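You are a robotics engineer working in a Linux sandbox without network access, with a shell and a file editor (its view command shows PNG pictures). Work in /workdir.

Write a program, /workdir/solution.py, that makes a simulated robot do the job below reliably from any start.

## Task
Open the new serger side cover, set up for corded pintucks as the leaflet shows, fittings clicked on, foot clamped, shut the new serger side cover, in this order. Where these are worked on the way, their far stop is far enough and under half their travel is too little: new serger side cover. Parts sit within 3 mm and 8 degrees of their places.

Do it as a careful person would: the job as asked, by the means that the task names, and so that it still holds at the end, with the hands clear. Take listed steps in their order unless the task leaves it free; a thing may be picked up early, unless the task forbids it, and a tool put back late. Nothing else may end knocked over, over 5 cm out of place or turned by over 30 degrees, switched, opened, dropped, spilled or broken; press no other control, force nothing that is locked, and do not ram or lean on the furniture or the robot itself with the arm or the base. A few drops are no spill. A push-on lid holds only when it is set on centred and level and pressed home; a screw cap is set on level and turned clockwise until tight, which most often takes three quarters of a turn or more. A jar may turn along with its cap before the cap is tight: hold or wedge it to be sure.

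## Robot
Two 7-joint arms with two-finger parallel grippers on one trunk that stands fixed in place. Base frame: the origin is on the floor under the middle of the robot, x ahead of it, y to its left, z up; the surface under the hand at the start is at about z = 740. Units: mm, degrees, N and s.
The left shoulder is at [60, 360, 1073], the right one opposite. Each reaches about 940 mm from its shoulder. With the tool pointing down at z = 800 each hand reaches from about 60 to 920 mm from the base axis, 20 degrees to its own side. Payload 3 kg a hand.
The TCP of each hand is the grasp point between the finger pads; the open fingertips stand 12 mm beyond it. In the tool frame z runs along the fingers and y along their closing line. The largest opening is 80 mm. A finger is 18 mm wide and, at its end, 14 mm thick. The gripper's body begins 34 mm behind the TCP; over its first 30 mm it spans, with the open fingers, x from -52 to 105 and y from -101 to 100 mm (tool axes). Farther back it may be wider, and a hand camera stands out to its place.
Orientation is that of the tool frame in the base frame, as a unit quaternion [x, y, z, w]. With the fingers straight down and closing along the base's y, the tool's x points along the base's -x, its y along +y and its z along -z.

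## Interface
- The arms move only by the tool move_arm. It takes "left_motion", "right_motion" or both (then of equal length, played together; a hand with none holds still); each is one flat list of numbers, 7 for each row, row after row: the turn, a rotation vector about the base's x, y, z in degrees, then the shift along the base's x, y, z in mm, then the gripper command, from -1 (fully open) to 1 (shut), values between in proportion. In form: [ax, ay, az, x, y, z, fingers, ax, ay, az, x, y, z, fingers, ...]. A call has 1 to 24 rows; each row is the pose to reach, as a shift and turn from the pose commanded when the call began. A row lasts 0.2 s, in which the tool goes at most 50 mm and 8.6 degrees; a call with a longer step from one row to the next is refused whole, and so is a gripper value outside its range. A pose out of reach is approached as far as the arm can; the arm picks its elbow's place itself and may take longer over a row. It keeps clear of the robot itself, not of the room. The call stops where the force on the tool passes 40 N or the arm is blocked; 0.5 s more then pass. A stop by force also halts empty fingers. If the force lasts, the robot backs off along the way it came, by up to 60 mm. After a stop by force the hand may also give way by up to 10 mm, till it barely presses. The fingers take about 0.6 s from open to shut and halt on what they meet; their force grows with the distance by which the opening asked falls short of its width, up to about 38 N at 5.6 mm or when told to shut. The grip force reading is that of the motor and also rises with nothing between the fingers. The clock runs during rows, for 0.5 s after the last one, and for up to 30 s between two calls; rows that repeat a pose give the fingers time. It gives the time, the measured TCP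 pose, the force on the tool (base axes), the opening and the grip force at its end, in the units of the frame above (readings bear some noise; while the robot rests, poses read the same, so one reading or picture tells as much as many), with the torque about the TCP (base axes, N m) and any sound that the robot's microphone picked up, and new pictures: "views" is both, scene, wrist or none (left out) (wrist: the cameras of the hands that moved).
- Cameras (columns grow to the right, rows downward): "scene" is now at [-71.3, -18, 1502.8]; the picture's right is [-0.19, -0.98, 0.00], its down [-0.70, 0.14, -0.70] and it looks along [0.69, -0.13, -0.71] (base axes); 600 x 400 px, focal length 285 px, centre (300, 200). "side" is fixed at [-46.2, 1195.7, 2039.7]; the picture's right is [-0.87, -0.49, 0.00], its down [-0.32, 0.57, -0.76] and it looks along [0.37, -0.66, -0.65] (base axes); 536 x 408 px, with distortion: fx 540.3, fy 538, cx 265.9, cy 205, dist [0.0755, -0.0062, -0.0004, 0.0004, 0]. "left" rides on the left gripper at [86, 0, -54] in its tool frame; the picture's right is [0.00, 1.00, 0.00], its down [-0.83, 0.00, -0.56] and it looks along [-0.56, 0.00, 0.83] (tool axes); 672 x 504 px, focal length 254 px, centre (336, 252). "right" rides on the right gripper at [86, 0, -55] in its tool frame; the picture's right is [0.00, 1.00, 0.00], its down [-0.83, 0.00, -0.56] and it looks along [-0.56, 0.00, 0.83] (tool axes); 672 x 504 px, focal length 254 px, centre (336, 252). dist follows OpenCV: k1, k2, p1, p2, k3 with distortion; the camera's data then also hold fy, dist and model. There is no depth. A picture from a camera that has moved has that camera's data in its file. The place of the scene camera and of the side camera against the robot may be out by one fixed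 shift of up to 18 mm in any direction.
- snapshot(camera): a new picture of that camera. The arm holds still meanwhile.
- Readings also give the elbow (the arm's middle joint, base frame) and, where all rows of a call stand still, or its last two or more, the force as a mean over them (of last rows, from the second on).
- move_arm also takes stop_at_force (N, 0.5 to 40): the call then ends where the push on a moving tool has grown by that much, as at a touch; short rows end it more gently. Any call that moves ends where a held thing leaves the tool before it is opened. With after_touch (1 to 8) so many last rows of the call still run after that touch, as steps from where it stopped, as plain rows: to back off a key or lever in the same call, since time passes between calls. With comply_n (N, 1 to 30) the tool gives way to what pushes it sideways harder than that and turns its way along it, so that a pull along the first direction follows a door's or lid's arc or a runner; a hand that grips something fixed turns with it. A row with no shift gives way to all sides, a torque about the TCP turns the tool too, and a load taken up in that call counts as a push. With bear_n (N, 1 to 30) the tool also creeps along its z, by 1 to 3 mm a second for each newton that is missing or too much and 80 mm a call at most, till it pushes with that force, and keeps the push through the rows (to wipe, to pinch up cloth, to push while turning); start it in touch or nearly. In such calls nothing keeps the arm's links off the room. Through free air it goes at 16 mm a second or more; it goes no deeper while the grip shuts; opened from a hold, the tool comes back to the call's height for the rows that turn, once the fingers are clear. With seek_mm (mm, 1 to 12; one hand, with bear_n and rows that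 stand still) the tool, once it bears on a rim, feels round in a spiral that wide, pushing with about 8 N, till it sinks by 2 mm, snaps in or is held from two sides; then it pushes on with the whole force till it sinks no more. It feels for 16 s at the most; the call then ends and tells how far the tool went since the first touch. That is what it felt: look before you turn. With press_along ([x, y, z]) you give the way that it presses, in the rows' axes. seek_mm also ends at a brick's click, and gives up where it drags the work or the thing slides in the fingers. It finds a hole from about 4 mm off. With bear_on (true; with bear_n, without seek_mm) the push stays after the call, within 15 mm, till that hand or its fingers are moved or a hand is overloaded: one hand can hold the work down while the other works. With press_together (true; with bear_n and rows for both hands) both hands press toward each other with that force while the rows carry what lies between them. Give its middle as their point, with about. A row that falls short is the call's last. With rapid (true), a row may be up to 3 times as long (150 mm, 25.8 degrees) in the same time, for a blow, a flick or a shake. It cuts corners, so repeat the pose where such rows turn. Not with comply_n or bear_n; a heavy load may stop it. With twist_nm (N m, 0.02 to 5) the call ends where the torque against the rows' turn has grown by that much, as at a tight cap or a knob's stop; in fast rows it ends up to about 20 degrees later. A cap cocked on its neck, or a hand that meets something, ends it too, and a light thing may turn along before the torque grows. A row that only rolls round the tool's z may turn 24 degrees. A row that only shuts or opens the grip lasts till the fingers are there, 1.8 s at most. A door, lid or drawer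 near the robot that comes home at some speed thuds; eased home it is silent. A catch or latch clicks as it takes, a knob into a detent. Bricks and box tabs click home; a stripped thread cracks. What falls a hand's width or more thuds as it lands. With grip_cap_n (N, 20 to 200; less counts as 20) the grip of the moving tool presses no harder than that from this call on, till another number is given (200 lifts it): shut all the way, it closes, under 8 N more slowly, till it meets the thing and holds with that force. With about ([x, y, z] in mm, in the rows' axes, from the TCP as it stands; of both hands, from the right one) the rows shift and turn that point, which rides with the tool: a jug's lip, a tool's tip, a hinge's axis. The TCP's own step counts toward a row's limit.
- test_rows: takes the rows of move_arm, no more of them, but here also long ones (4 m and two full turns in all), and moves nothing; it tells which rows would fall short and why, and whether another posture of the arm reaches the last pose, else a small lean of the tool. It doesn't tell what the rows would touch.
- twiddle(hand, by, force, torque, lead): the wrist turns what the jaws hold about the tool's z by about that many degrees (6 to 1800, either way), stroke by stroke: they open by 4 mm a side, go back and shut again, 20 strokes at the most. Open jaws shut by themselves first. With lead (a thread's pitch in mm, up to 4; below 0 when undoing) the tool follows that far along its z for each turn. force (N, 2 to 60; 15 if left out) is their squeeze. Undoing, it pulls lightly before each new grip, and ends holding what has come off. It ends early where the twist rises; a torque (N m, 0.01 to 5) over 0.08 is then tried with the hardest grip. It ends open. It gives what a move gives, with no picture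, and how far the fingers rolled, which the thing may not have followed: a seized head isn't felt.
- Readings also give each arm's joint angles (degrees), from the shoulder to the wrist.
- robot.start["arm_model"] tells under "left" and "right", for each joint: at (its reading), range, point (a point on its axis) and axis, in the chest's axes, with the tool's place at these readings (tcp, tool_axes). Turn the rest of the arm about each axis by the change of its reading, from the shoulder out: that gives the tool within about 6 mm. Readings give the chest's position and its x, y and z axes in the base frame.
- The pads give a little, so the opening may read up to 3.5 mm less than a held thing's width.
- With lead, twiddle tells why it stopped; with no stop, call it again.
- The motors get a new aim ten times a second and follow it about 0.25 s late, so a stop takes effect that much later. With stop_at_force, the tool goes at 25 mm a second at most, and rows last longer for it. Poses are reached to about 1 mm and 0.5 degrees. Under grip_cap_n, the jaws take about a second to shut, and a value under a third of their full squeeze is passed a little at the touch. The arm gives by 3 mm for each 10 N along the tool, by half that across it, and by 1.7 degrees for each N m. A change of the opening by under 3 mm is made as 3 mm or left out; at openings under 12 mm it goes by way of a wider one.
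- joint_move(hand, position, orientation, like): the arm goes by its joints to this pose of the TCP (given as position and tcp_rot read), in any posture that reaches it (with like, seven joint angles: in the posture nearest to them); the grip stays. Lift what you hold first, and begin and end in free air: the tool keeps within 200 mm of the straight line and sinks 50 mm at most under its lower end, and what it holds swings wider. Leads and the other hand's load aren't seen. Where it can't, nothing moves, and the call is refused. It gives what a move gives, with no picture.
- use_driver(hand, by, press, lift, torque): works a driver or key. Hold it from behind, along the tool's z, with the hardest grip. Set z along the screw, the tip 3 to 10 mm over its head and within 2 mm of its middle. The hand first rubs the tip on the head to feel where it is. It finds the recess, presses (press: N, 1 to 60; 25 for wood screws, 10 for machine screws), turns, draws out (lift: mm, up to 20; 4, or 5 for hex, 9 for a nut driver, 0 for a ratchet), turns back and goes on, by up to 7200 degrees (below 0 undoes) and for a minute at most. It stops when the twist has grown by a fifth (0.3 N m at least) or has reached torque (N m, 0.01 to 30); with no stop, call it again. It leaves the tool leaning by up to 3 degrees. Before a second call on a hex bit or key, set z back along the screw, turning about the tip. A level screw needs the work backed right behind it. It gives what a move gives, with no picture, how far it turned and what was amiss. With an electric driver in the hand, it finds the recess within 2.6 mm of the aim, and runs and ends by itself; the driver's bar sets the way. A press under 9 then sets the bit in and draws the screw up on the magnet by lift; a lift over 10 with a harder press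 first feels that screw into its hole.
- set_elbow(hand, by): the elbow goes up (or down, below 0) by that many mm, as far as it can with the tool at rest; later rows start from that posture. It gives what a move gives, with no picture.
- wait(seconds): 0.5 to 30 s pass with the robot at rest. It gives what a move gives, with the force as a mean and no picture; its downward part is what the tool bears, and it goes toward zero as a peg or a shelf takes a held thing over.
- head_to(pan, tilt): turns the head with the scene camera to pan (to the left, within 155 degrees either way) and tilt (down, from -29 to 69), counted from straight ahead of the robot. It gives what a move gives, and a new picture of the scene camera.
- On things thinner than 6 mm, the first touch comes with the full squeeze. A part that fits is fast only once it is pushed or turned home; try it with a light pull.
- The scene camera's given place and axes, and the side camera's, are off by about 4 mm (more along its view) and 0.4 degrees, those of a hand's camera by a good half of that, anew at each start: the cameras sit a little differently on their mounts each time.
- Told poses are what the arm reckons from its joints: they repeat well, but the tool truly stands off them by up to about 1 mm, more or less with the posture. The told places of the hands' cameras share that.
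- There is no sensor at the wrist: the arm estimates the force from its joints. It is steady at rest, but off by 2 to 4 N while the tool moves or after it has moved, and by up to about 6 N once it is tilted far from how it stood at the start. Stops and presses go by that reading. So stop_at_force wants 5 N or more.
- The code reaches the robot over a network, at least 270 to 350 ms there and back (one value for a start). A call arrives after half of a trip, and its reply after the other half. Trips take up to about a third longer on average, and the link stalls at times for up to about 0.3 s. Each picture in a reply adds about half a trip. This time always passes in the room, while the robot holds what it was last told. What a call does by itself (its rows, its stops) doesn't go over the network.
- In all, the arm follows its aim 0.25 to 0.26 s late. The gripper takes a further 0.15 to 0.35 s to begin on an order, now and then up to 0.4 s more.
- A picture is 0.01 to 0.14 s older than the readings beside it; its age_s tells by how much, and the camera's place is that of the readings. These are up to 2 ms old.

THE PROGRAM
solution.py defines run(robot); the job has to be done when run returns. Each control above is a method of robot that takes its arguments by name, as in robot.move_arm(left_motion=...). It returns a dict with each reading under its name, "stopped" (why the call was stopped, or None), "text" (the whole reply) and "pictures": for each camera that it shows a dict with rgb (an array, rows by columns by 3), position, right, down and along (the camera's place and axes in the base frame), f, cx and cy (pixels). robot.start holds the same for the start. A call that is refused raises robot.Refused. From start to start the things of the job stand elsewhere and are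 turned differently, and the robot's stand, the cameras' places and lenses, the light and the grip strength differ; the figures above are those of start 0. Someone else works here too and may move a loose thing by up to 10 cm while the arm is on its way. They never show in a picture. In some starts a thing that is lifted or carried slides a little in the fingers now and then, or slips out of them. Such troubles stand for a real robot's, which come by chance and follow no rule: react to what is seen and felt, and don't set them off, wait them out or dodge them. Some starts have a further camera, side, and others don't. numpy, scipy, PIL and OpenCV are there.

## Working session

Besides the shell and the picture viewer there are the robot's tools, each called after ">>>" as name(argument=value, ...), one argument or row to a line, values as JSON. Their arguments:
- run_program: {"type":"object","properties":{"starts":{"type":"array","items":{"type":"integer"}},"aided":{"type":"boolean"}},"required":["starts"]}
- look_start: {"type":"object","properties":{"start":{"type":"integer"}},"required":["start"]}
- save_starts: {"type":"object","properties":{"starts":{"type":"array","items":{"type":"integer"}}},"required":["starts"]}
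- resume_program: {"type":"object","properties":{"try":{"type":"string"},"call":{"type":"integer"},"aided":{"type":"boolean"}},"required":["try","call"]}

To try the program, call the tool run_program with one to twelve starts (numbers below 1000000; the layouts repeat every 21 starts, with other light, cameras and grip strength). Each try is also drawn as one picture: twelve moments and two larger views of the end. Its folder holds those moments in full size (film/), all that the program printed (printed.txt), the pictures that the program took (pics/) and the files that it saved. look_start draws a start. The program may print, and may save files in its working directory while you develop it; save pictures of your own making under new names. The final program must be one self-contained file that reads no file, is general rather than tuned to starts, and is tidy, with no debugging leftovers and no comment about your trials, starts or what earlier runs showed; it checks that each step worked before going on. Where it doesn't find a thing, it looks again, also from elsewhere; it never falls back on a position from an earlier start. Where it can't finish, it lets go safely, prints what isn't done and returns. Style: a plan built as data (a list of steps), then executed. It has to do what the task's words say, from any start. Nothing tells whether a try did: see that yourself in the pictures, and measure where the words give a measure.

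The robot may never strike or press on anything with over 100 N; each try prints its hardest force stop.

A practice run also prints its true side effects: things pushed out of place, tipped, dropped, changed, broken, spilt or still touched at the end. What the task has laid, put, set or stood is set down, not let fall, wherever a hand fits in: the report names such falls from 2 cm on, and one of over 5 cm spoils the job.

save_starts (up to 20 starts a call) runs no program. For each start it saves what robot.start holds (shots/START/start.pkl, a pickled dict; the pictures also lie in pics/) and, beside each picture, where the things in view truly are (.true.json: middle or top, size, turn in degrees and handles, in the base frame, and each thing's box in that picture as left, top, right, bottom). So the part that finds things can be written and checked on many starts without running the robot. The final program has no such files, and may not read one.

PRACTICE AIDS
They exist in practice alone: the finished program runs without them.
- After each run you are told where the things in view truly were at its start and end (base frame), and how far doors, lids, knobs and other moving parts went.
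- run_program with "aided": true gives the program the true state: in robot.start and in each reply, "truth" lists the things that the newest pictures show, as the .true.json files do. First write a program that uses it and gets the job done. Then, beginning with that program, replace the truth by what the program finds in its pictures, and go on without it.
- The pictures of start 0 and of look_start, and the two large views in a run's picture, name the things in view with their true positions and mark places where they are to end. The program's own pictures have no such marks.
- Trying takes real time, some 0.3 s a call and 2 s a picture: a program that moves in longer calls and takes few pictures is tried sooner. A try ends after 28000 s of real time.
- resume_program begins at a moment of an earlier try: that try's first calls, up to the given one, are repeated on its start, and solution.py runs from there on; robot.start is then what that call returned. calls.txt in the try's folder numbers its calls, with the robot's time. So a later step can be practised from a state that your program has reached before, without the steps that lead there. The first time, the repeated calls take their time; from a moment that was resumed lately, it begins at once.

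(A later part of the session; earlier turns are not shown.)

View /workdir/v/a.png

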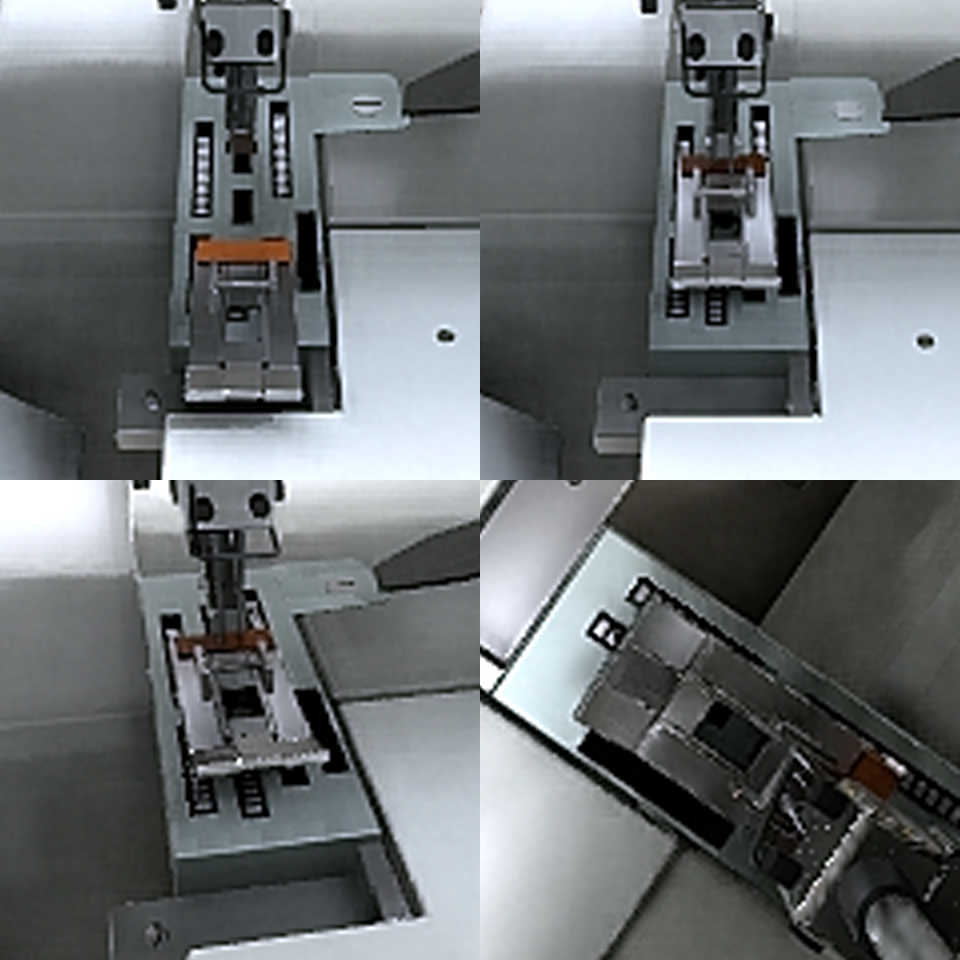

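```bash
cd /workdir && ls && wc -l src/*.py
```

```text
__pycache__
ba.py
built.py
cal0_left.npy
cal0_right.npy
dev.py
devtail.py
e1.py
e2.py
e3.py
e4.py
e_tmp.py
ed.py
exp
geo.py
lay.py
lg.sh
mk.sh
mont.py
ortho.py
pics
rs.sh
runinfo.sh
runs
shots
solution.py
src
start0
t2.py
t_bar.py
t_bed.py
t_bed2.py
t_bench.py
t_cache.py
t_cal.py
t_choose.py
t_close.py
t_col.py
t_dbg.py
t_dbg2.py
t_drop.py
t_fin.py
t_find.py
t_fit.py
t_fixed.py
t_hold.py
t_ik.py
t_lay.py
t_mach.py
t_near.py
t_pl.py
t_place.py
t_plb.py
t_plc.py
t_plv.py
t_run.py
t_self.py
t_shape.py
t_sim.py
t_stage.py
t_stand.py
t_state.py
t_survey.py
t_tmp.py
t_var.py
v
xlib.py
   156 src/a_math.py
   144 src/b_body.py
   102 src/c_scene.py
   292 src/d_hand.py
   105 src/e_eye.py
   199 src/f_fit.py
    62 src/f_mount.py
   200 src/g_parts.py
   298 src/h_bench.py
   186 src/i_stance.py
   350 src/j_work.py
   292 src/k_job.py
  2386 total
```

```bash
cd /workdir && cat src/j_work.py
```

```text
# ---------------------------------------------------------------- the moves that the steps are made of

OUTLOOKS = {
    "left": [(430, 330, 1220, -10, 8), (380, 90, 1200, 15, 22), (620, 230, 1220, 20, -20), (620, 440, 1200, -60, 10),
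             (680, 300, 1200, -105, -8)],
    "right": [(430, -450, 1220, 5, 8), (380, -190, 1200, -5, 22), (660, -380, 1220, -30, -20),
              (560, -750, 1200, -20, 10), (620, -620, 1200, 60, 10), (700, -500, 1200, 105, -8)]}
AIMS = [(35, 0, 55), (35, 0, 110), (-50, 0, 140)]
NOOKS = [(-90, -250, TABLE), (-165, -100, TABLE), (0, -350, TABLE), (110, -385, TABLE), (225, -270, TABLE),
         (170, -110, TABLE), (20, -130, BED), (-70, -70, BED), (120, -230, DECK), (0, 110, TABLE)]


def way_in(stance):
    """Where a loaded hand begins to take a stance, and the poses from there on."""
    first, *rest = (stance.pose.shifted(by) for by in reversed(stance.loaded))
    return first, [*rest, stance.pose]


class Hold:
    """A part in a hand, how it lies in the tool's frame, and the stances in which it could be put back."""

    def __init__(self, hand, part, meant, *back):
        """The pads have centred the part, even if the tool is not quite where it was meant to be."""
        self.hand, self.part, self.gap, self.back = hand, part, hand.gap, back
        self.settle((hand.pose.inverse() @ part.pose).shifted(-hand.pose.local(meant.p)[1] * Y))
        part.unplace()

    def settle(self, pose):
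        self.pose, self.hand.load = pose, carried(self.part.kind.balls, pose)

    def is_lost(self):
        return self.hand.load is NO_LOAD or self.hand.gap < self.gap / 2

    def grasp(self):
        tool = self.pose.inverse()
        return Grasp(tool.R, tool.at(PAD_MIDDLE), self.gap)

    def tool_for(self, leave):
        """The tool's pose that brings the part where a stance lets it go, as it lies in the fingers now."""
        return leave.pose @ leave.grasp.straight.inverse() @ self.pose.inverse()

    def check(self):
        """Looks at the part in the fingers, and follows up any slide; the fingers hide too much of the smallest ones."""
        if self.is_lost():
            raise Trouble(f"the {self.part.name} has slipped out of the fingers")
        if self.part.kind in (FOOT, GUIDE):
            return
        view, tool, shape = self.hand.look(), self.hand.pose, self.part.kind.shape
        still, _ = best_fit([view], shape, [tool @ self.pose], (0.4, 0.4, 0.4, 0.2, 0.2, 0.2), reaches=(3, 2))
        starts = [tool @ Pose((0, 0, 0), turn(Y, lean)) @ self.pose for lean in (0, -6, 6)]
        slides = [0 * Z, -4 * Z, -8 * Z, *np.outer((4, 8, 13, 19), tool.R[:, 2])]
        score, pose = best_fit([view], shape, [start.shifted(by) for start in starts for by in slides],
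                               (2, 0.5, 2, 0.5, 3, 0.5), axes=tool.R, reaches=(6, 4, 2, 2))
        if score > max(still + 0.2, SURE):
            self.settle(tool.inverse() @ pose)
        if self.part.kind is BAR and (tool @ self.pose).upright:
            self.sight_tip(view)

    def sight_tip(self, view):
        """The stem's sides tell in which direction its tip lies from the camera, and its end how far away."""
        pose = self.hand.pose @ self.pose
        sight = unit((pose.p - view.pose.p) * (1, 1, 0))
        starts = [pose.shifted(by * np.cross(sight, Z)) for by in (0, -2, 2, -4, 4)]
        score, pose = best_fit([view], STEM, starts, (1, 1, 0, 0, 0, 0), reaches=(3, 2, 1.5))
        end = end_of_rod(view, pose.at(45 * Z), pose.p)
        if end is not None and abs(farther := (view.at_height(end, pose.p[2]) - pose.p) @ sight + 3) < 15:
            pose = pose.shifted(farther * sight)
        if score > SURE:
            self.settle(self.hand.pose.inverse() @ pose)


class Worker:
    """Both hands at the bench."""

    def __init__(self, robot):
        self.rig, self.bench, self.hold, self.first_views, self.whim = Rig(robot), Bench(), None, [], 0.0
        self.left, self.right, self.parts = self.rig.left, self.rig.right, self.bench.parts

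    def on_serger(self, u, v, z, azimuth, tilt, tip=PAD_TIP):
        return self.bench.serger @ placed(pointing(azimuth, tilt), vec(u, v, z), tip)

    def other(self, hand):
        return self.right if hand is self.left else self.left

    def obstacles(self, hand, *without):
        return self.bench.solids(*without) + [self.other(hand).bulk()]

    def chooser(self):
        return Chooser(self.bench, (self.right, self.left), self.whim)

    def handiest(self, way):
        """The hand whose arm takes a way most easily."""
        return max((self.left, self.right), key=lambda hand: max(
            (merit for merit, *_ in hand.postures_for(self.bench.solids(), way)), default=-np.inf))

    def try_travel(self, hand, goal, then=()):
        """Goes to a pose from which the ones after it can be reached. False if there is no way."""
        solids = self.obstacles(hand)
        route = hand.plan(solids, goal, then)
        if route:
            hand.take_route(solids, route)
        return route is not None

    def park(self, hand):
        if np.linalg.norm(hand.pose.p - hand.home.p) > 10 and not self.try_travel(hand, hand.home):
            raise Trouble(f"the {hand.side} hand finds no way back")

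    def travel(self, hand, goal, then=()):
        self.park(self.other(hand))
        if not self.try_travel(hand, goal, then):
            raise Trouble(f"the {hand.side} hand finds no way")

    def open_to(self, hand, opening):
        """Sets the opening of the empty hand; at its home, if there is no room for that where it is."""
        if opening > hand.gap and clearance(self.obstacles(hand), carried(hand_balls(opening), hand.pose)) < 3:
            self.park(hand)
        if opening != hand.opening:
            hand.grip(opening)

    def look_round(self, shift=0 * Z):
        """Views of the table from above."""
        views = []
        for hand in (self.left, self.right):
            self.open_to(hand, OPEN)
            self.park(self.other(hand))
            for *place, azimuth, tilt in OUTLOOKS[hand.side]:
                if self.try_travel(hand, Pose(place, pointing(azimuth, tilt)).shifted(shift)):
                    views.append(hand.look())
        return views

    def look_at(self, point, size, count):
        """Close views of something at a point, from directions well apart."""
        views, machine = [], self.bench.named(*SERGER_BODY, *COVER_BODY)
        for hand in sorted((self.left, self.right), key=lambda hand: np.linalg.norm(hand.home.p - point)):
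            for aim, tilt, roll in itertools.product(AIMS, (0, 30, -30, -60), (-45, 0, 45, -90, 90, -135, 135)):
                pose = placed(pointing(hand.middle + roll * hand.chain.handed, tilt), point, aim + size / 2 * Z)
                eye = pose.at(HAND_CAMERA.p)
                if (len(views) < count and all(unit(eye - point) @ unit(view.pose.p - point) < 0.85 for view in views) and
                        hand.chain.spare(pose) > 0 and unhidden(eye, point + 10 * Z, machine)):
                    self.open_to(hand, OPEN)
                    self.park(self.other(hand))
                    if self.try_travel(hand, pose):
                        views.append(hand.look())
        return views

    def spot(self, part, point, count=2):
        """Finds a part from close by, round a point. False if it isn't there."""
        views = self.look_at(point, part.kind.size, count)
        if not (part.pose and part.pose.upright and self.bench.measure(part, views, least=0.8) or
                self.bench.find(part, views, around(point, 130, 3), True)):
            part.pose = None
        return part.pose is not None

    def inspect(self, part):
        part.seen = part.middle()
        self.spot(part, part.seen)
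        part.located()

    def follow_up(self, hand, part, pose):
        """Measures a part where it should be now: from where the hand is, or else from other sides."""
        part.pose = pose
        if not self.bench.measure(part, [hand.look()]):
            self.inspect(part)

    def review(self, view):
        moved = self.bench.review(view)
        if moved:
            raise Trouble(f"no longer in its place: {', '.join(moved)}")
        return view

    def approach(self, part, take, onward):
        """Brings the empty hand before a part, measuring it anew on the way. Returns the pose to grip it in.

        The arm takes a posture in which it can go on through the onward poses.
        """
        hand, entry, views = take.hand, take.pose.shifted(take.empty), []
        part.pose = take.place
        self.open_to(hand, take.grasp.opening)
        self.park(self.other(hand))
        if any(self.try_travel(hand, entry.shifted(far), [entry, take.pose])
               for far in (take.empty + 40 * Z, 90 * Z, 1.5 * take.empty)):
            views.append(self.review(hand.look()))
        self.travel(hand, entry, [take.pose, *onward])
        views.append(self.review(hand.look()))
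        if not self.bench.measure(part, views[-1:]) or not self.bench.measure(part, views, (3, 2, 2)):
            self.inspect(part)
            raise Trouble(f"the {part.name} wasn't seen as expected")
        change = take.place.inverse() @ part.pose
        if max(np.linalg.norm(change.p), np.linalg.norm(rotation_vector(change.R))) > 6:
            raise Trouble(f"the {part.name} has moved")
        pose = part.pose @ take.grasp
        hand.go_exactly(pose.shifted(take.empty), step=10)
        return pose

    @contextlib.contextmanager
    def reaching_in(self, hand, *way_out):
        """However the work inside ends, the hand opens as before and comes out, unless it has taken a part.

        The way out is made of poses, or of shifts from where the hand then is.
        """
        opening = hand.opening
        try:
            yield
        finally:
            if self.hold is None:
                hand.grip(opening)
                hand.go(*(leg if isinstance(leg, Pose) else hand.aim.shifted(leg)
                          for leg in way_out or [hand.aim.backed(45)]), step=10)

    def close_on(self, hand, what, gap):
        hand.grip(0)
        if abs(hand.gap - gap) > 0.1 * gap + 2:
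            raise Trouble(f"the fingers have missed the {what}")

    def let_go(self, opening, *way_out):
        hand, part = self.hold.hand, self.hold.part
        part.pose, hand.load, self.hold = hand.pose @ self.hold.pose, NO_LOAD, None
        hand.grip(opening)
        hand.must_go(*way_out, step=10)

    def set_down(self, goal, height=20.0, slack=3.0):
        """Lowers the held part from over its place till it stands. Returns how high it has come to rest."""
        hand = self.hold.hand
        hand.go_exactly(goal.shifted(height * Z), step=10)
        hand.touch(goal.shifted(-slack * Z), 4 if height > 20 else 2)
        return hand.pose.p[2] - goal.p[2]

    def feel_in(self, goal, height):
        """Feels round for the hole that the held part has missed, and lowers it to the goal."""
        hand = self.hold.hand
        hand.play([hand.aim] * 2, bear_n=10, seek_mm=5, press_along=[0, 0, -1])
        hand.aim = hand.pose
        goal = Pose((*hand.pose.p[:2], goal.p[2]), goal.R)
        if hand.pose.p[2] - goal.p[2] < height - 1.5:
            hand.touch(goal.shifted(-3 * Z))
        return hand.pose.p[2] - goal.p[2]

    def pick(self, part, take):
        hand, pose = take.hand, self.approach(part, take, [take.pose.shifted(by) for by in take.loaded])
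        with self.reaching_in(hand, hand.aim):
            if hand.touch(pose, 6, 12) > 3:
                raise Trouble(f"something is in the way to the {part.name}")
            self.close_on(hand, part.name, take.grasp.gap)
            part.pose = pose @ take.grasp.straight.inverse()
            self.hold = Hold(hand, part, pose, take)
        hand.must_go(*[hand.aim.shifted(by) for by in take.loaded], step=12)

    def press_on(self, hand, top):
        """Presses down with the tips of the shut fingers, from just over a pose. True if something has snapped home."""
        hand.go_exactly(top.shifted(5 * Z), step=5)
        with self.reaching_in(hand, top.shifted(25 * Z)):
            hand.touch(top.shifted(-5 * Z), 1, 5)
            return hand.press()

    def onto_flat(self, leave):
        goal = self.hold.tool_for(leave)
        for by in leave.loaded[:0:-1]:
            leave.hand.must_go(goal.shifted(by), goal.shifted(leave.loaded[0]), step=12)
        self.set_down(goal, min(leave.spot.rise - 3, 15), 4)

    def onto_pin(self, leave):
        goal, rise = self.hold.tool_for(leave), leave.spot.rise
        height = self.set_down(goal, rise - 4, 3 if leave.spot.offset is ORIGIN else 0)
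        if height > 6 and self.feel_in(goal, height) > 6:
            leave.hand.go(goal.shifted(rise * Z), step=10)
            raise Trouble(f"the {self.hold.part.name} doesn't go down on its pin")

    def into_mast(self, leave):
        """The stem's tip is least sure along the line of sight, so the tries are spread along that first."""
        hand, rise = leave.hand, leave.spot.rise
        sight = unit((leave.place.p - hand.pose.at(HAND_CAMERA.p)) * (1, 1, 0))
        for offset in (*np.outer((0, 3.5, -3.5, 7, -7), sight), *np.outer((3.5, -3.5), np.cross(sight, Z))):
            goal = self.hold.tool_for(leave).shifted(offset)
            if -4 < self.set_down(goal, rise - 10, 7) < 8:
                return
            hand.must_go(goal.shifted(rise * Z), step=10)
            self.hold.check()
        raise Trouble("the thread bar doesn't go into the mast")

    def put(self, leave, snaps=False):
        """Brings the held part to a spot, lets it go there, and measures where it has come to rest."""
        hand, part, ground = leave.hand, self.hold.part, leave.spot.ground[0]
        self.travel(hand, *way_in(leave))
        self.hold.check()
        (self.into_mast if ground == "mast" else self.onto_pin if ground.startswith("pin") else self.onto_flat)(leave)
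        snapped = not snaps or hand.press()
        self.let_go(leave.grasp.opening, hand.pose.shifted(leave.empty))
        self.follow_up(hand, part, leave.place)
        if not snapped:
            raise Trouble(f"the {part.name} hasn't snapped on")

    def bring(self, parts, targets, snaps=False):
        """Brings one of the parts to one of the targets, in as many carries as it takes. Returns that part."""
        for _ in range(8):
            there = [part for part in parts if not snaps and part.is_at(targets[0].poses[0], 4)]
            if there:
                return there[0]
            _, part, take, leave = self.chooser().next_leg(parts, targets)
            self.pick(part, take)
            self.put(leave, snaps and leave.spot in targets)
            if leave.spot in targets:
                if not part.is_at(leave.place, 4 if leave.spot.ground[0] != "bed" else 12):
                    raise Trouble(f"the {part.name} doesn't stand where it was put")
                return part
        raise Trouble(f"the {parts[0].name} doesn't get to its place")

    def seek(self, part, views):
        """Looks closely wherever the views suggest that a lost part is, and then where they can't see."""
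        for pose in self.bench.candidates(part, views, around(part.seen, 500, 5), True)[:4]:
            self.bench.note(part, pose)
            if self.spot(part, part.middle()):
                return
        nooks = self.bench.serger.at(NOOKS)
        below = vec(*part.seen[:2], min(part.seen[2], self.bench.floor_at(part.seen) + 10))
        for point in [below, *sorted(nooks, key=lambda nook: np.linalg.norm((nook - part.seen)[:2]))]:
            if self.spot(part, point, 1) and self.spot(part, part.middle()):
                return

    def search(self):
        """Looks the table over again, for what is lost and for whatever that has hit."""
        views = self.look_round()
        for view in views:
            view.compare(min(self.first_views, key=lambda first: np.linalg.norm(first.pose.p - view.pose.p)))
        for part in self.parts.values():
            if part.loose and part.pose and part.kind not in (FOOT, GUIDE, STAND) and not self.bench.measure(part, views):
                part.unplace()
        for part in sorted(self.parts.values(), key=lambda part: -part.kind.size):
            if part.pose is None and part.kind is not STAND:
                self.seek(part, views)

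    def free_hands(self):
        """Puts down what is held, at the first free place that there is a way to, or else where it was taken from."""
        hold = self.hold
        if hold and hold.is_lost():
            hold.part.seen = hold.hand.pose.at(hold.pose.at(hold.part.kind.shape.middle))
            hold.hand.load, self.hold = NO_LOAD, None
        elif hold:
            stances = itertools.chain(self.chooser().ways_down(hold.hand, hold.part, hold.grasp()), hold.back)
            leave = next((leave for leave in stances if self.try_travel(hold.hand, *way_in(leave))), None)
            if leave is None:
                raise Trouble(f"there is no place to put the {hold.part.name} down")
            self.put(leave)

    def recover(self):
        """After a trouble: frees the hands, and finds again what has been lost sight of."""
        self.free_hands()
        if self.first_views and any(part.pose is None for part in self.parts.values()):
            self.search()
```

```bash
cd /workdir && cat src/k_job.py
```

```text
# ---------------------------------------------------------------- the steps

FOOT_READY, FOOT_SEAT = level(-64, -70.4, BED, -90), level(-30.1, -70.2, BED, -90)
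GUIDE_READY, GUIDE_SEAT = level(-116, -118, BED, -42), level(-74.4, -66.6, 849, -90)
TOE_GRASP = placed(pointing(90, 48), vec(0, -16, 1.3), PAD_TIP)


class Job(Worker):
    """Each step raises Trouble unless it has seen, felt or heard that it worked, and may then be begun anew."""

    def survey(self):
        self.stand_clear()
        views = self.look_round(self.whim * CHANCE.uniform((-20, -20, -10), (20, 20, 0)))
        found = calibrate((self.left, self.right), views)
        self.bench.find_all(views)
        self.bench.map_clutter(views, found)
        self.first_views, foot = views, self.parts["foot"]
        unseen = [part for part in self.parts.values() if part.pose is None and part.kind is not STAND]
        for part in unseen:
            part.seen = self.parts["guide"].located().middle() if part is foot else self.bench.serger.at((0, -200, TABLE))
            if not (part is foot and self.spot(foot, foot.seen)):
                self.seek(part, views)
        if unseen:
            self.bench.map_clutter(views, found)

    def see_at_plate(self, hand, part):
        """Measures the foot or the guide against the needle plate. Returns its pose on the serger."""
        self.open_to(hand, OPEN)
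        self.travel(hand, self.on_serger(-115, -70, 925, 0, 0, (0, 0, 0)))
        view = hand.look()
        self.bench.find_plate(view)
        starts = [part.pose.shifted(by * self.bench.plate.R[:, 0]) for by in (0, -3, 3, -7)]
        score, pose = best_fit([view], part.kind.shape, starts, (3, 3, 0, 0, 0, 4), reaches=(6, 4, 2, 1.5))
        if score < 0.55:
            self.inspect(part)
            raise Trouble(f"the {part.name} isn't where it was put")
        part.pose = pose
        return self.bench.plate.inverse() @ pose

    def lay(self, name, place):
        """Lays the foot or the guide ready on the bed, unless it lies there about as it should."""
        part, place = self.parts[name], self.bench.serger @ place
        if part.pose is None or not part.is_at(place, 40):
            self.inspect(part)
        if not part.is_at(place, 12) or abs(wrapped(part.pose.yaw - place.yaw)) > 15:
            self.bring([part], [Spot([place], ("bed", "cover top"), 12)])

    def cover_grasp(self, angle):
        handle = self.bench.cover_frame(angle).at((-29.5, 5.5, 83))
        return placed(pointing(self.bench.serger.yaw + 90, angle / 5 - 80), handle, (7, 0, 8))

    def swing_cover(self, angle):
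        hand, start, heard = self.left, self.bench.cover, len(self.rig.sounds)
        arc = [self.cover_grasp(a) for a in np.linspace(start, angle + 3, int(abs(angle - start) / 2) + 2)]
        self.open_to(hand, 56)
        self.travel(hand, arc[0].backed(45), arc)
        with self.reaching_in(hand):
            hand.touch(arc[0], 5, 12)
            self.close_on(hand, "cover's handle", 40)
            hand.play(arc[1:] + arc[-1:])
            for beyond in range(1, -11, -2) if angle == 0 else ():
                if self.rig.heard(heard) or not hand.go(self.cover_grasp(beyond), step=1.5):
                    break
            self.bench.cover = float(min(np.arange(0, COVER_TRAVEL + 1),
                                         key=lambda a: np.linalg.norm(self.cover_grasp(a).p - hand.pose.p)))
            if hand.gap < 30 or abs(self.bench.cover - angle) > 4 or angle == 0 and not self.rig.heard(heard):
                raise Trouble("the cover hasn't come along")
        self.bench.cover = angle

    @contextlib.contextmanager
    def by_the_toe(self, hand, pose):
        """Grips the foot's toe just over the plate, from the tool's pose for that. Gives how much higher it grips."""
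        back = self.bench.serger.R @ vec(-25, 0, 15)
        self.open_to(hand, 30)
        self.travel(hand, pose.shifted(back), [pose])
        hand.go_exactly(pose.shifted(4 * Z), step=8)
        hand.touch(pose.shifted(-4 * Z), 1)
        lift = (hand.pose.p[2] - pose.p[2] + 0.3) * Z
        with self.reaching_in(hand, back):
            hand.go_exactly(pose.shifted(lift))
            self.close_on(hand, "foot", 18)
            yield lift

    def toe_hand(self):
        return self.handiest([self.bench.serger @ place @ TOE_GRASP for place in (FOOT_READY, FOOT_SEAT)])

    def slide_foot(self):
        hand, foot, serger = self.toe_hand(), self.parts["foot"], self.bench.serger
        if not foot.is_at(serger @ FOOT_SEAT, 25):
            self.lay("foot", FOOT_READY)
        self.see_at_plate(hand, foot)
        pose, goal = foot.pose @ TOE_GRASP, self.bench.plate @ FOOT_SEAT @ TOE_GRASP
        for _ in range(4):
            with self.by_the_toe(hand, pose) as lift:
                if (np.abs((goal.p - pose.p) @ serger.R[:, :2]) > (22, 3)).any():
                    hand.go_exactly(goal.shifted(lift - 20 * serger.R[:, 0]), step=2, stop_at_force=15)
                hand.go_exactly(goal.shifted(lift), step=1.5, stop_at_force=15)
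            foot.pose = serger @ FOOT_SEAT
            seen = self.see_at_plate(hand, foot)
            error = FOOT_SEAT.p - seen.p
            if np.abs(error[:2]).max() < 1.1 and abs(seen.yaw - FOOT_SEAT.yaw) < 2.5:
                return
            pose, goal = goal, goal.shifted(serger.R @ (error * (1, 1, 0)))
        raise Trouble("the foot doesn't come to its place under the presser bar")

    def lever_push(self, angle, lift=0.0):
        u, _, z = Pose(LEVER_PIVOT, turn(Y, -angle)).at((-23, 0, 0))
        return self.on_serger(u - 10, 37.2, z + 8 + lift, 90, -78, (-9, 0, 12))

    def clamp_foot(self):
        hand, aside = self.left, 35 * self.bench.serger.R[:, 1]
        self.open_to(hand, 0)
        self.travel(hand, self.lever_push(0, 12).shifted(aside), [self.lever_push(0), self.lever_push(60)])
        hand.go_exactly(self.lever_push(0, 6), step=6, stop_at_force=9)
        heard = len(self.rig.sounds)
        with self.reaching_in(hand, self.lever_push(45, 6), self.lever_push(45, 8).shifted(aside)):
            hand.play([self.lever_push(angle) for angle in range(0, 41, 3)])
            for angle in range(45, 90, 6):
                clicked = self.rig.heard(heard)
                if not hand.go(self.lever_push(angle), step=1.3) or clicked:
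                    break
        if not self.rig.heard(heard):
            raise Trouble("the lever hasn't clicked down")

    def try_foot(self):
        """Tries the foot with a light pull and push, which also draws its pin into the notch if it is just beside it."""
        hand, foot = self.toe_hand(), self.parts["foot"]
        error = FOOT_SEAT.p[0] - self.see_at_plate(hand, foot).p[0]
        onward = math.copysign(1, error) * self.bench.serger.R[:, 0]
        with self.by_the_toe(hand, foot.pose @ TOE_GRASP):
            start, reached = hand.aim, []
            for by in (3, -2, 3):
                hand.go(start.shifted((abs(error) + by) * onward), step=1)
                reached.append(hand.pose.p @ onward)
            hand.go(start.shifted(abs(error) * onward), step=1)
        if np.ptp(reached) > 2.2 or np.linalg.norm((self.see_at_plate(hand, foot).p - FOOT_SEAT.p)[:2]) > 1.8:
            raise Trouble("the foot isn't held")
        foot.loose = False

    @staticmethod
    def tube_grasp(guide, height):
        return guide @ placed(pointing(90, 40), vec(4, -1, height), PAD_TIP)

    def drop_in_guide(self):
        """Takes the guide by its tube, the only grip that has room at the pocket, and lowers it in."""
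        hand, guide = self.right, self.parts["guide"]
        pose, seat = self.tube_grasp(guide.pose, 6), self.bench.plate @ GUIDE_SEAT
        self.open_to(hand, 14)
        self.travel(hand, pose.shifted(25 * Z), [pose, self.tube_grasp(seat, 16), self.tube_grasp(seat, 6)])
        hand.go_exactly(pose.shifted(12 * Z), step=8)
        hand.must_go(pose.shifted(3 * Z), step=4)
        hand.touch(pose.shifted(-4 * Z), 0.7, 5)
        height = 6.6 + hand.pose.p[2] - pose.p[2]
        with self.reaching_in(hand, pose.shifted(25 * Z)):
            if abs(height - 6.4) > 2.5:
                raise Trouble("the fingers don't come down beside the guide's tube")
            hand.go(self.tube_grasp(guide.pose, height))
            self.close_on(hand, "guide", 9.5)
            self.hold = Hold(hand, guide, pose)
        goal = self.tube_grasp(seat, height)
        hand.must_go(hand.aim.shifted(4 * Z), goal.shifted(10 * Z), step=9)
        for offset in ((0, 0), (-1.2, 0), (1.2, 0), (0, 1.2), (0, -1.2), (-2.4, 0), (2.4, 0)):
            if self.set_down(goal.shifted(seat.R @ vec(*offset[::-1], 0)), 7) < 3.5:
                break
        self.let_go(15, hand.pose.shifted(22 * Z))

    def seat_guide(self):
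        hand, guide = self.right, self.parts["guide"]
        if not guide.is_at(self.bench.serger @ GUIDE_SEAT, 8):
            self.lay("guide", GUIDE_READY)
        in_pocket = np.linalg.norm((self.see_at_plate(hand, guide).p - GUIDE_SEAT.p)[:2]) < 4
        if not in_pocket:
            self.drop_in_guide()
        hand.grip(0)
        top = placed(pointing(self.bench.serger.yaw, 40), guide.pose.at((4, 0, 15.3)), PAD_TIP)
        if in_pocket:
            self.travel(hand, top.shifted(20 * Z), [top])
        if not self.press_on(hand, top):
            raise Trouble("the guide hasn't snapped in")
        guide.pose, guide.loose = self.bench.plate @ GUIDE_SEAT, False

    def mount(self, names, pin, height, snaps=False):
        """Puts one of the named parts on a pin. A holder may slide down the last bit, where no hand fits in."""
        parts, seat = [self.parts[name] for name in names if self.parts[name].loose], self.bench.seat(pin, height)
        self.bring(parts, [seat] + [seat.raised(8), seat.raised(17)] * (parts[0].kind is HOLDER), snaps).loose = False

    def in_mast(self, angle, rise, cost):
        return Spot([self.bench.serger @ level(*MAST, MAST_TOP - BAR_DEPTH, 90 + angle)], ("mast",), rise, cost)

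    def raise_bar(self):
        self.bring([self.parts["bar"]],
                   [self.in_mast(angle, BAR_DEPTH + 20, 0.03 * abs(angle)) for angle in range(-180, 180, 20)])

    def bar_askew(self):
        return wrapped(self.parts["bar"].located().pose.yaw - self.bench.serger.yaw - 90)

    def turn_bar(self):
        bar = self.parts["bar"]
        self.raise_bar()
        for _ in range(6):
            if abs(self.bar_askew()) < 3:
                return
            masts = [self.in_mast(share * self.bar_askew(), 0, 6 * share) for share in (0, 0.3, 0.55, 0.75)]
            _, _, take, leave = self.chooser().next_leg([bar], masts)
            hand, angle = take.hand, wrapped(leave.place.yaw - bar.pose.yaw)
            arc = [spun(take.pose, part, bar.pose.p) for part in np.linspace(0, angle, int(abs(angle) / 4) + 2)]
            while len(arc) > 3 and hand.arm_room(self.bench.solids(), arc) < 0:
                del arc[-2:]
            pose = self.approach(bar, take, arc)
            arc = [pose @ take.pose.inverse() @ turned for turned in arc]
            with self.reaching_in(hand, take.empty):
                hand.touch(pose, 6, 12)
                self.close_on(hand, "thread bar", take.grasp.gap)
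                hand.play(arc + arc[-1:])
                bar.pose = spun(bar.pose, heading(hand.pose.R[:, 2]) - heading(pose.R[:, 2]), bar.pose.p)
            self.follow_up(hand, bar, bar.pose)
        raise Trouble("the thread bar doesn't come round")

    def click_bar(self):
        hand, bar = self.right, self.parts["bar"]
        crown = bar.located().pose.at((0, 0, 177))
        tops = (placed(pointing(azimuth + 180, tilt), crown, (-9, 0, 12))
                for tilt in (-50, -65, -35) for azimuth in self.bench.serger.yaw + vec(0, 20, 40, -20))
        self.open_to(hand, 0)
        top = next((top for top in tops if self.try_travel(hand, top.shifted(25 * Z), [top])), None)
        if top is None or not self.press_on(hand, top):
            raise Trouble("the thread bar hasn't snapped in")
        bar.loose = False
        self.try_travel(hand, hand.aim.backed(60))
        self.follow_up(hand, bar, bar.pose)
        if abs(self.bar_askew()) > 7:
            raise Trouble("the thread bar has snapped in askew")

    def stand_clear(self):
        for hand in (self.left, self.right):
            self.park(hand)


# ---------------------------------------------------------------- the plan

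HOLDERS = ("holder 1", "holder 2", "holder 3")
PLAN = [
    ("look the table over", Job.survey),
    ("lay the foot ready on the needle plate", Job.lay, "foot", FOOT_READY),
    ("lay the guide ready on the bed", Job.lay, "guide", GUIDE_READY),
    ("open the side cover", Job.swing_cover, COVER_TRAVEL),
    ("slide the foot under the presser bar", Job.slide_foot),
    ("clamp the foot with the lever", Job.clamp_foot),
    ("try the foot with a light pull", Job.try_foot),
    ("click the guide into its pocket", Job.seat_guide),
    ("put a cone holder on the middle pin", Job.mount, HOLDERS, 1, DECK),
    ("put a cone holder on the left pin", Job.mount, HOLDERS, 0, DECK),
    ("put a cone holder on the right pin", Job.mount, HOLDERS, 2, DECK),
    ("put the yellow cone on the middle pin", Job.mount, ["yellow cone"], 1, DECK + 4),
    ("put the orange cone on the left pin", Job.mount, ["orange cone"], 0, DECK + 4),
    ("put the blue cone on the right pin", Job.mount, ["blue cone"], 2, DECK + 4),
    ("put the cord reel on the front pin", Job.mount, ["reel"], 3, DECK),
    ("click the cap on over the reel", Job.mount, ["cap"], 3, DECK + 36, True),
    ("stand the thread bar in the mast", Job.raise_bar),
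    ("turn the bar's long arm to the left", Job.turn_bar),
    ("click the bar home", Job.click_bar),
    ("shut the side cover", Job.swing_cover, 0.0),
    ("take the hands clear", Job.stand_clear)]
TRIES = 8


def carry_out(job, title, action, *arguments):
    """Does one step, beginning anew after each trouble. False if it can't be done."""
    for attempt in range(TRIES):
        try:
            job.whim = min(attempt, 3.0)
            if attempt:
                job.recover()
            action(job, *arguments)
            print(f"done: {title}")
            return True
        except Exception as trouble:
            print(f"trouble: {title}: {trouble}")
    return False


def run(robot):
    job = Job(robot)
    for number, step in enumerate(PLAN):
        if not carry_out(job, *step):
            for action in (job.free_hands, job.stand_clear):
                    action()
            print("not done:", "; ".join(title for title, *_ in PLAN[number:]))
            return
```

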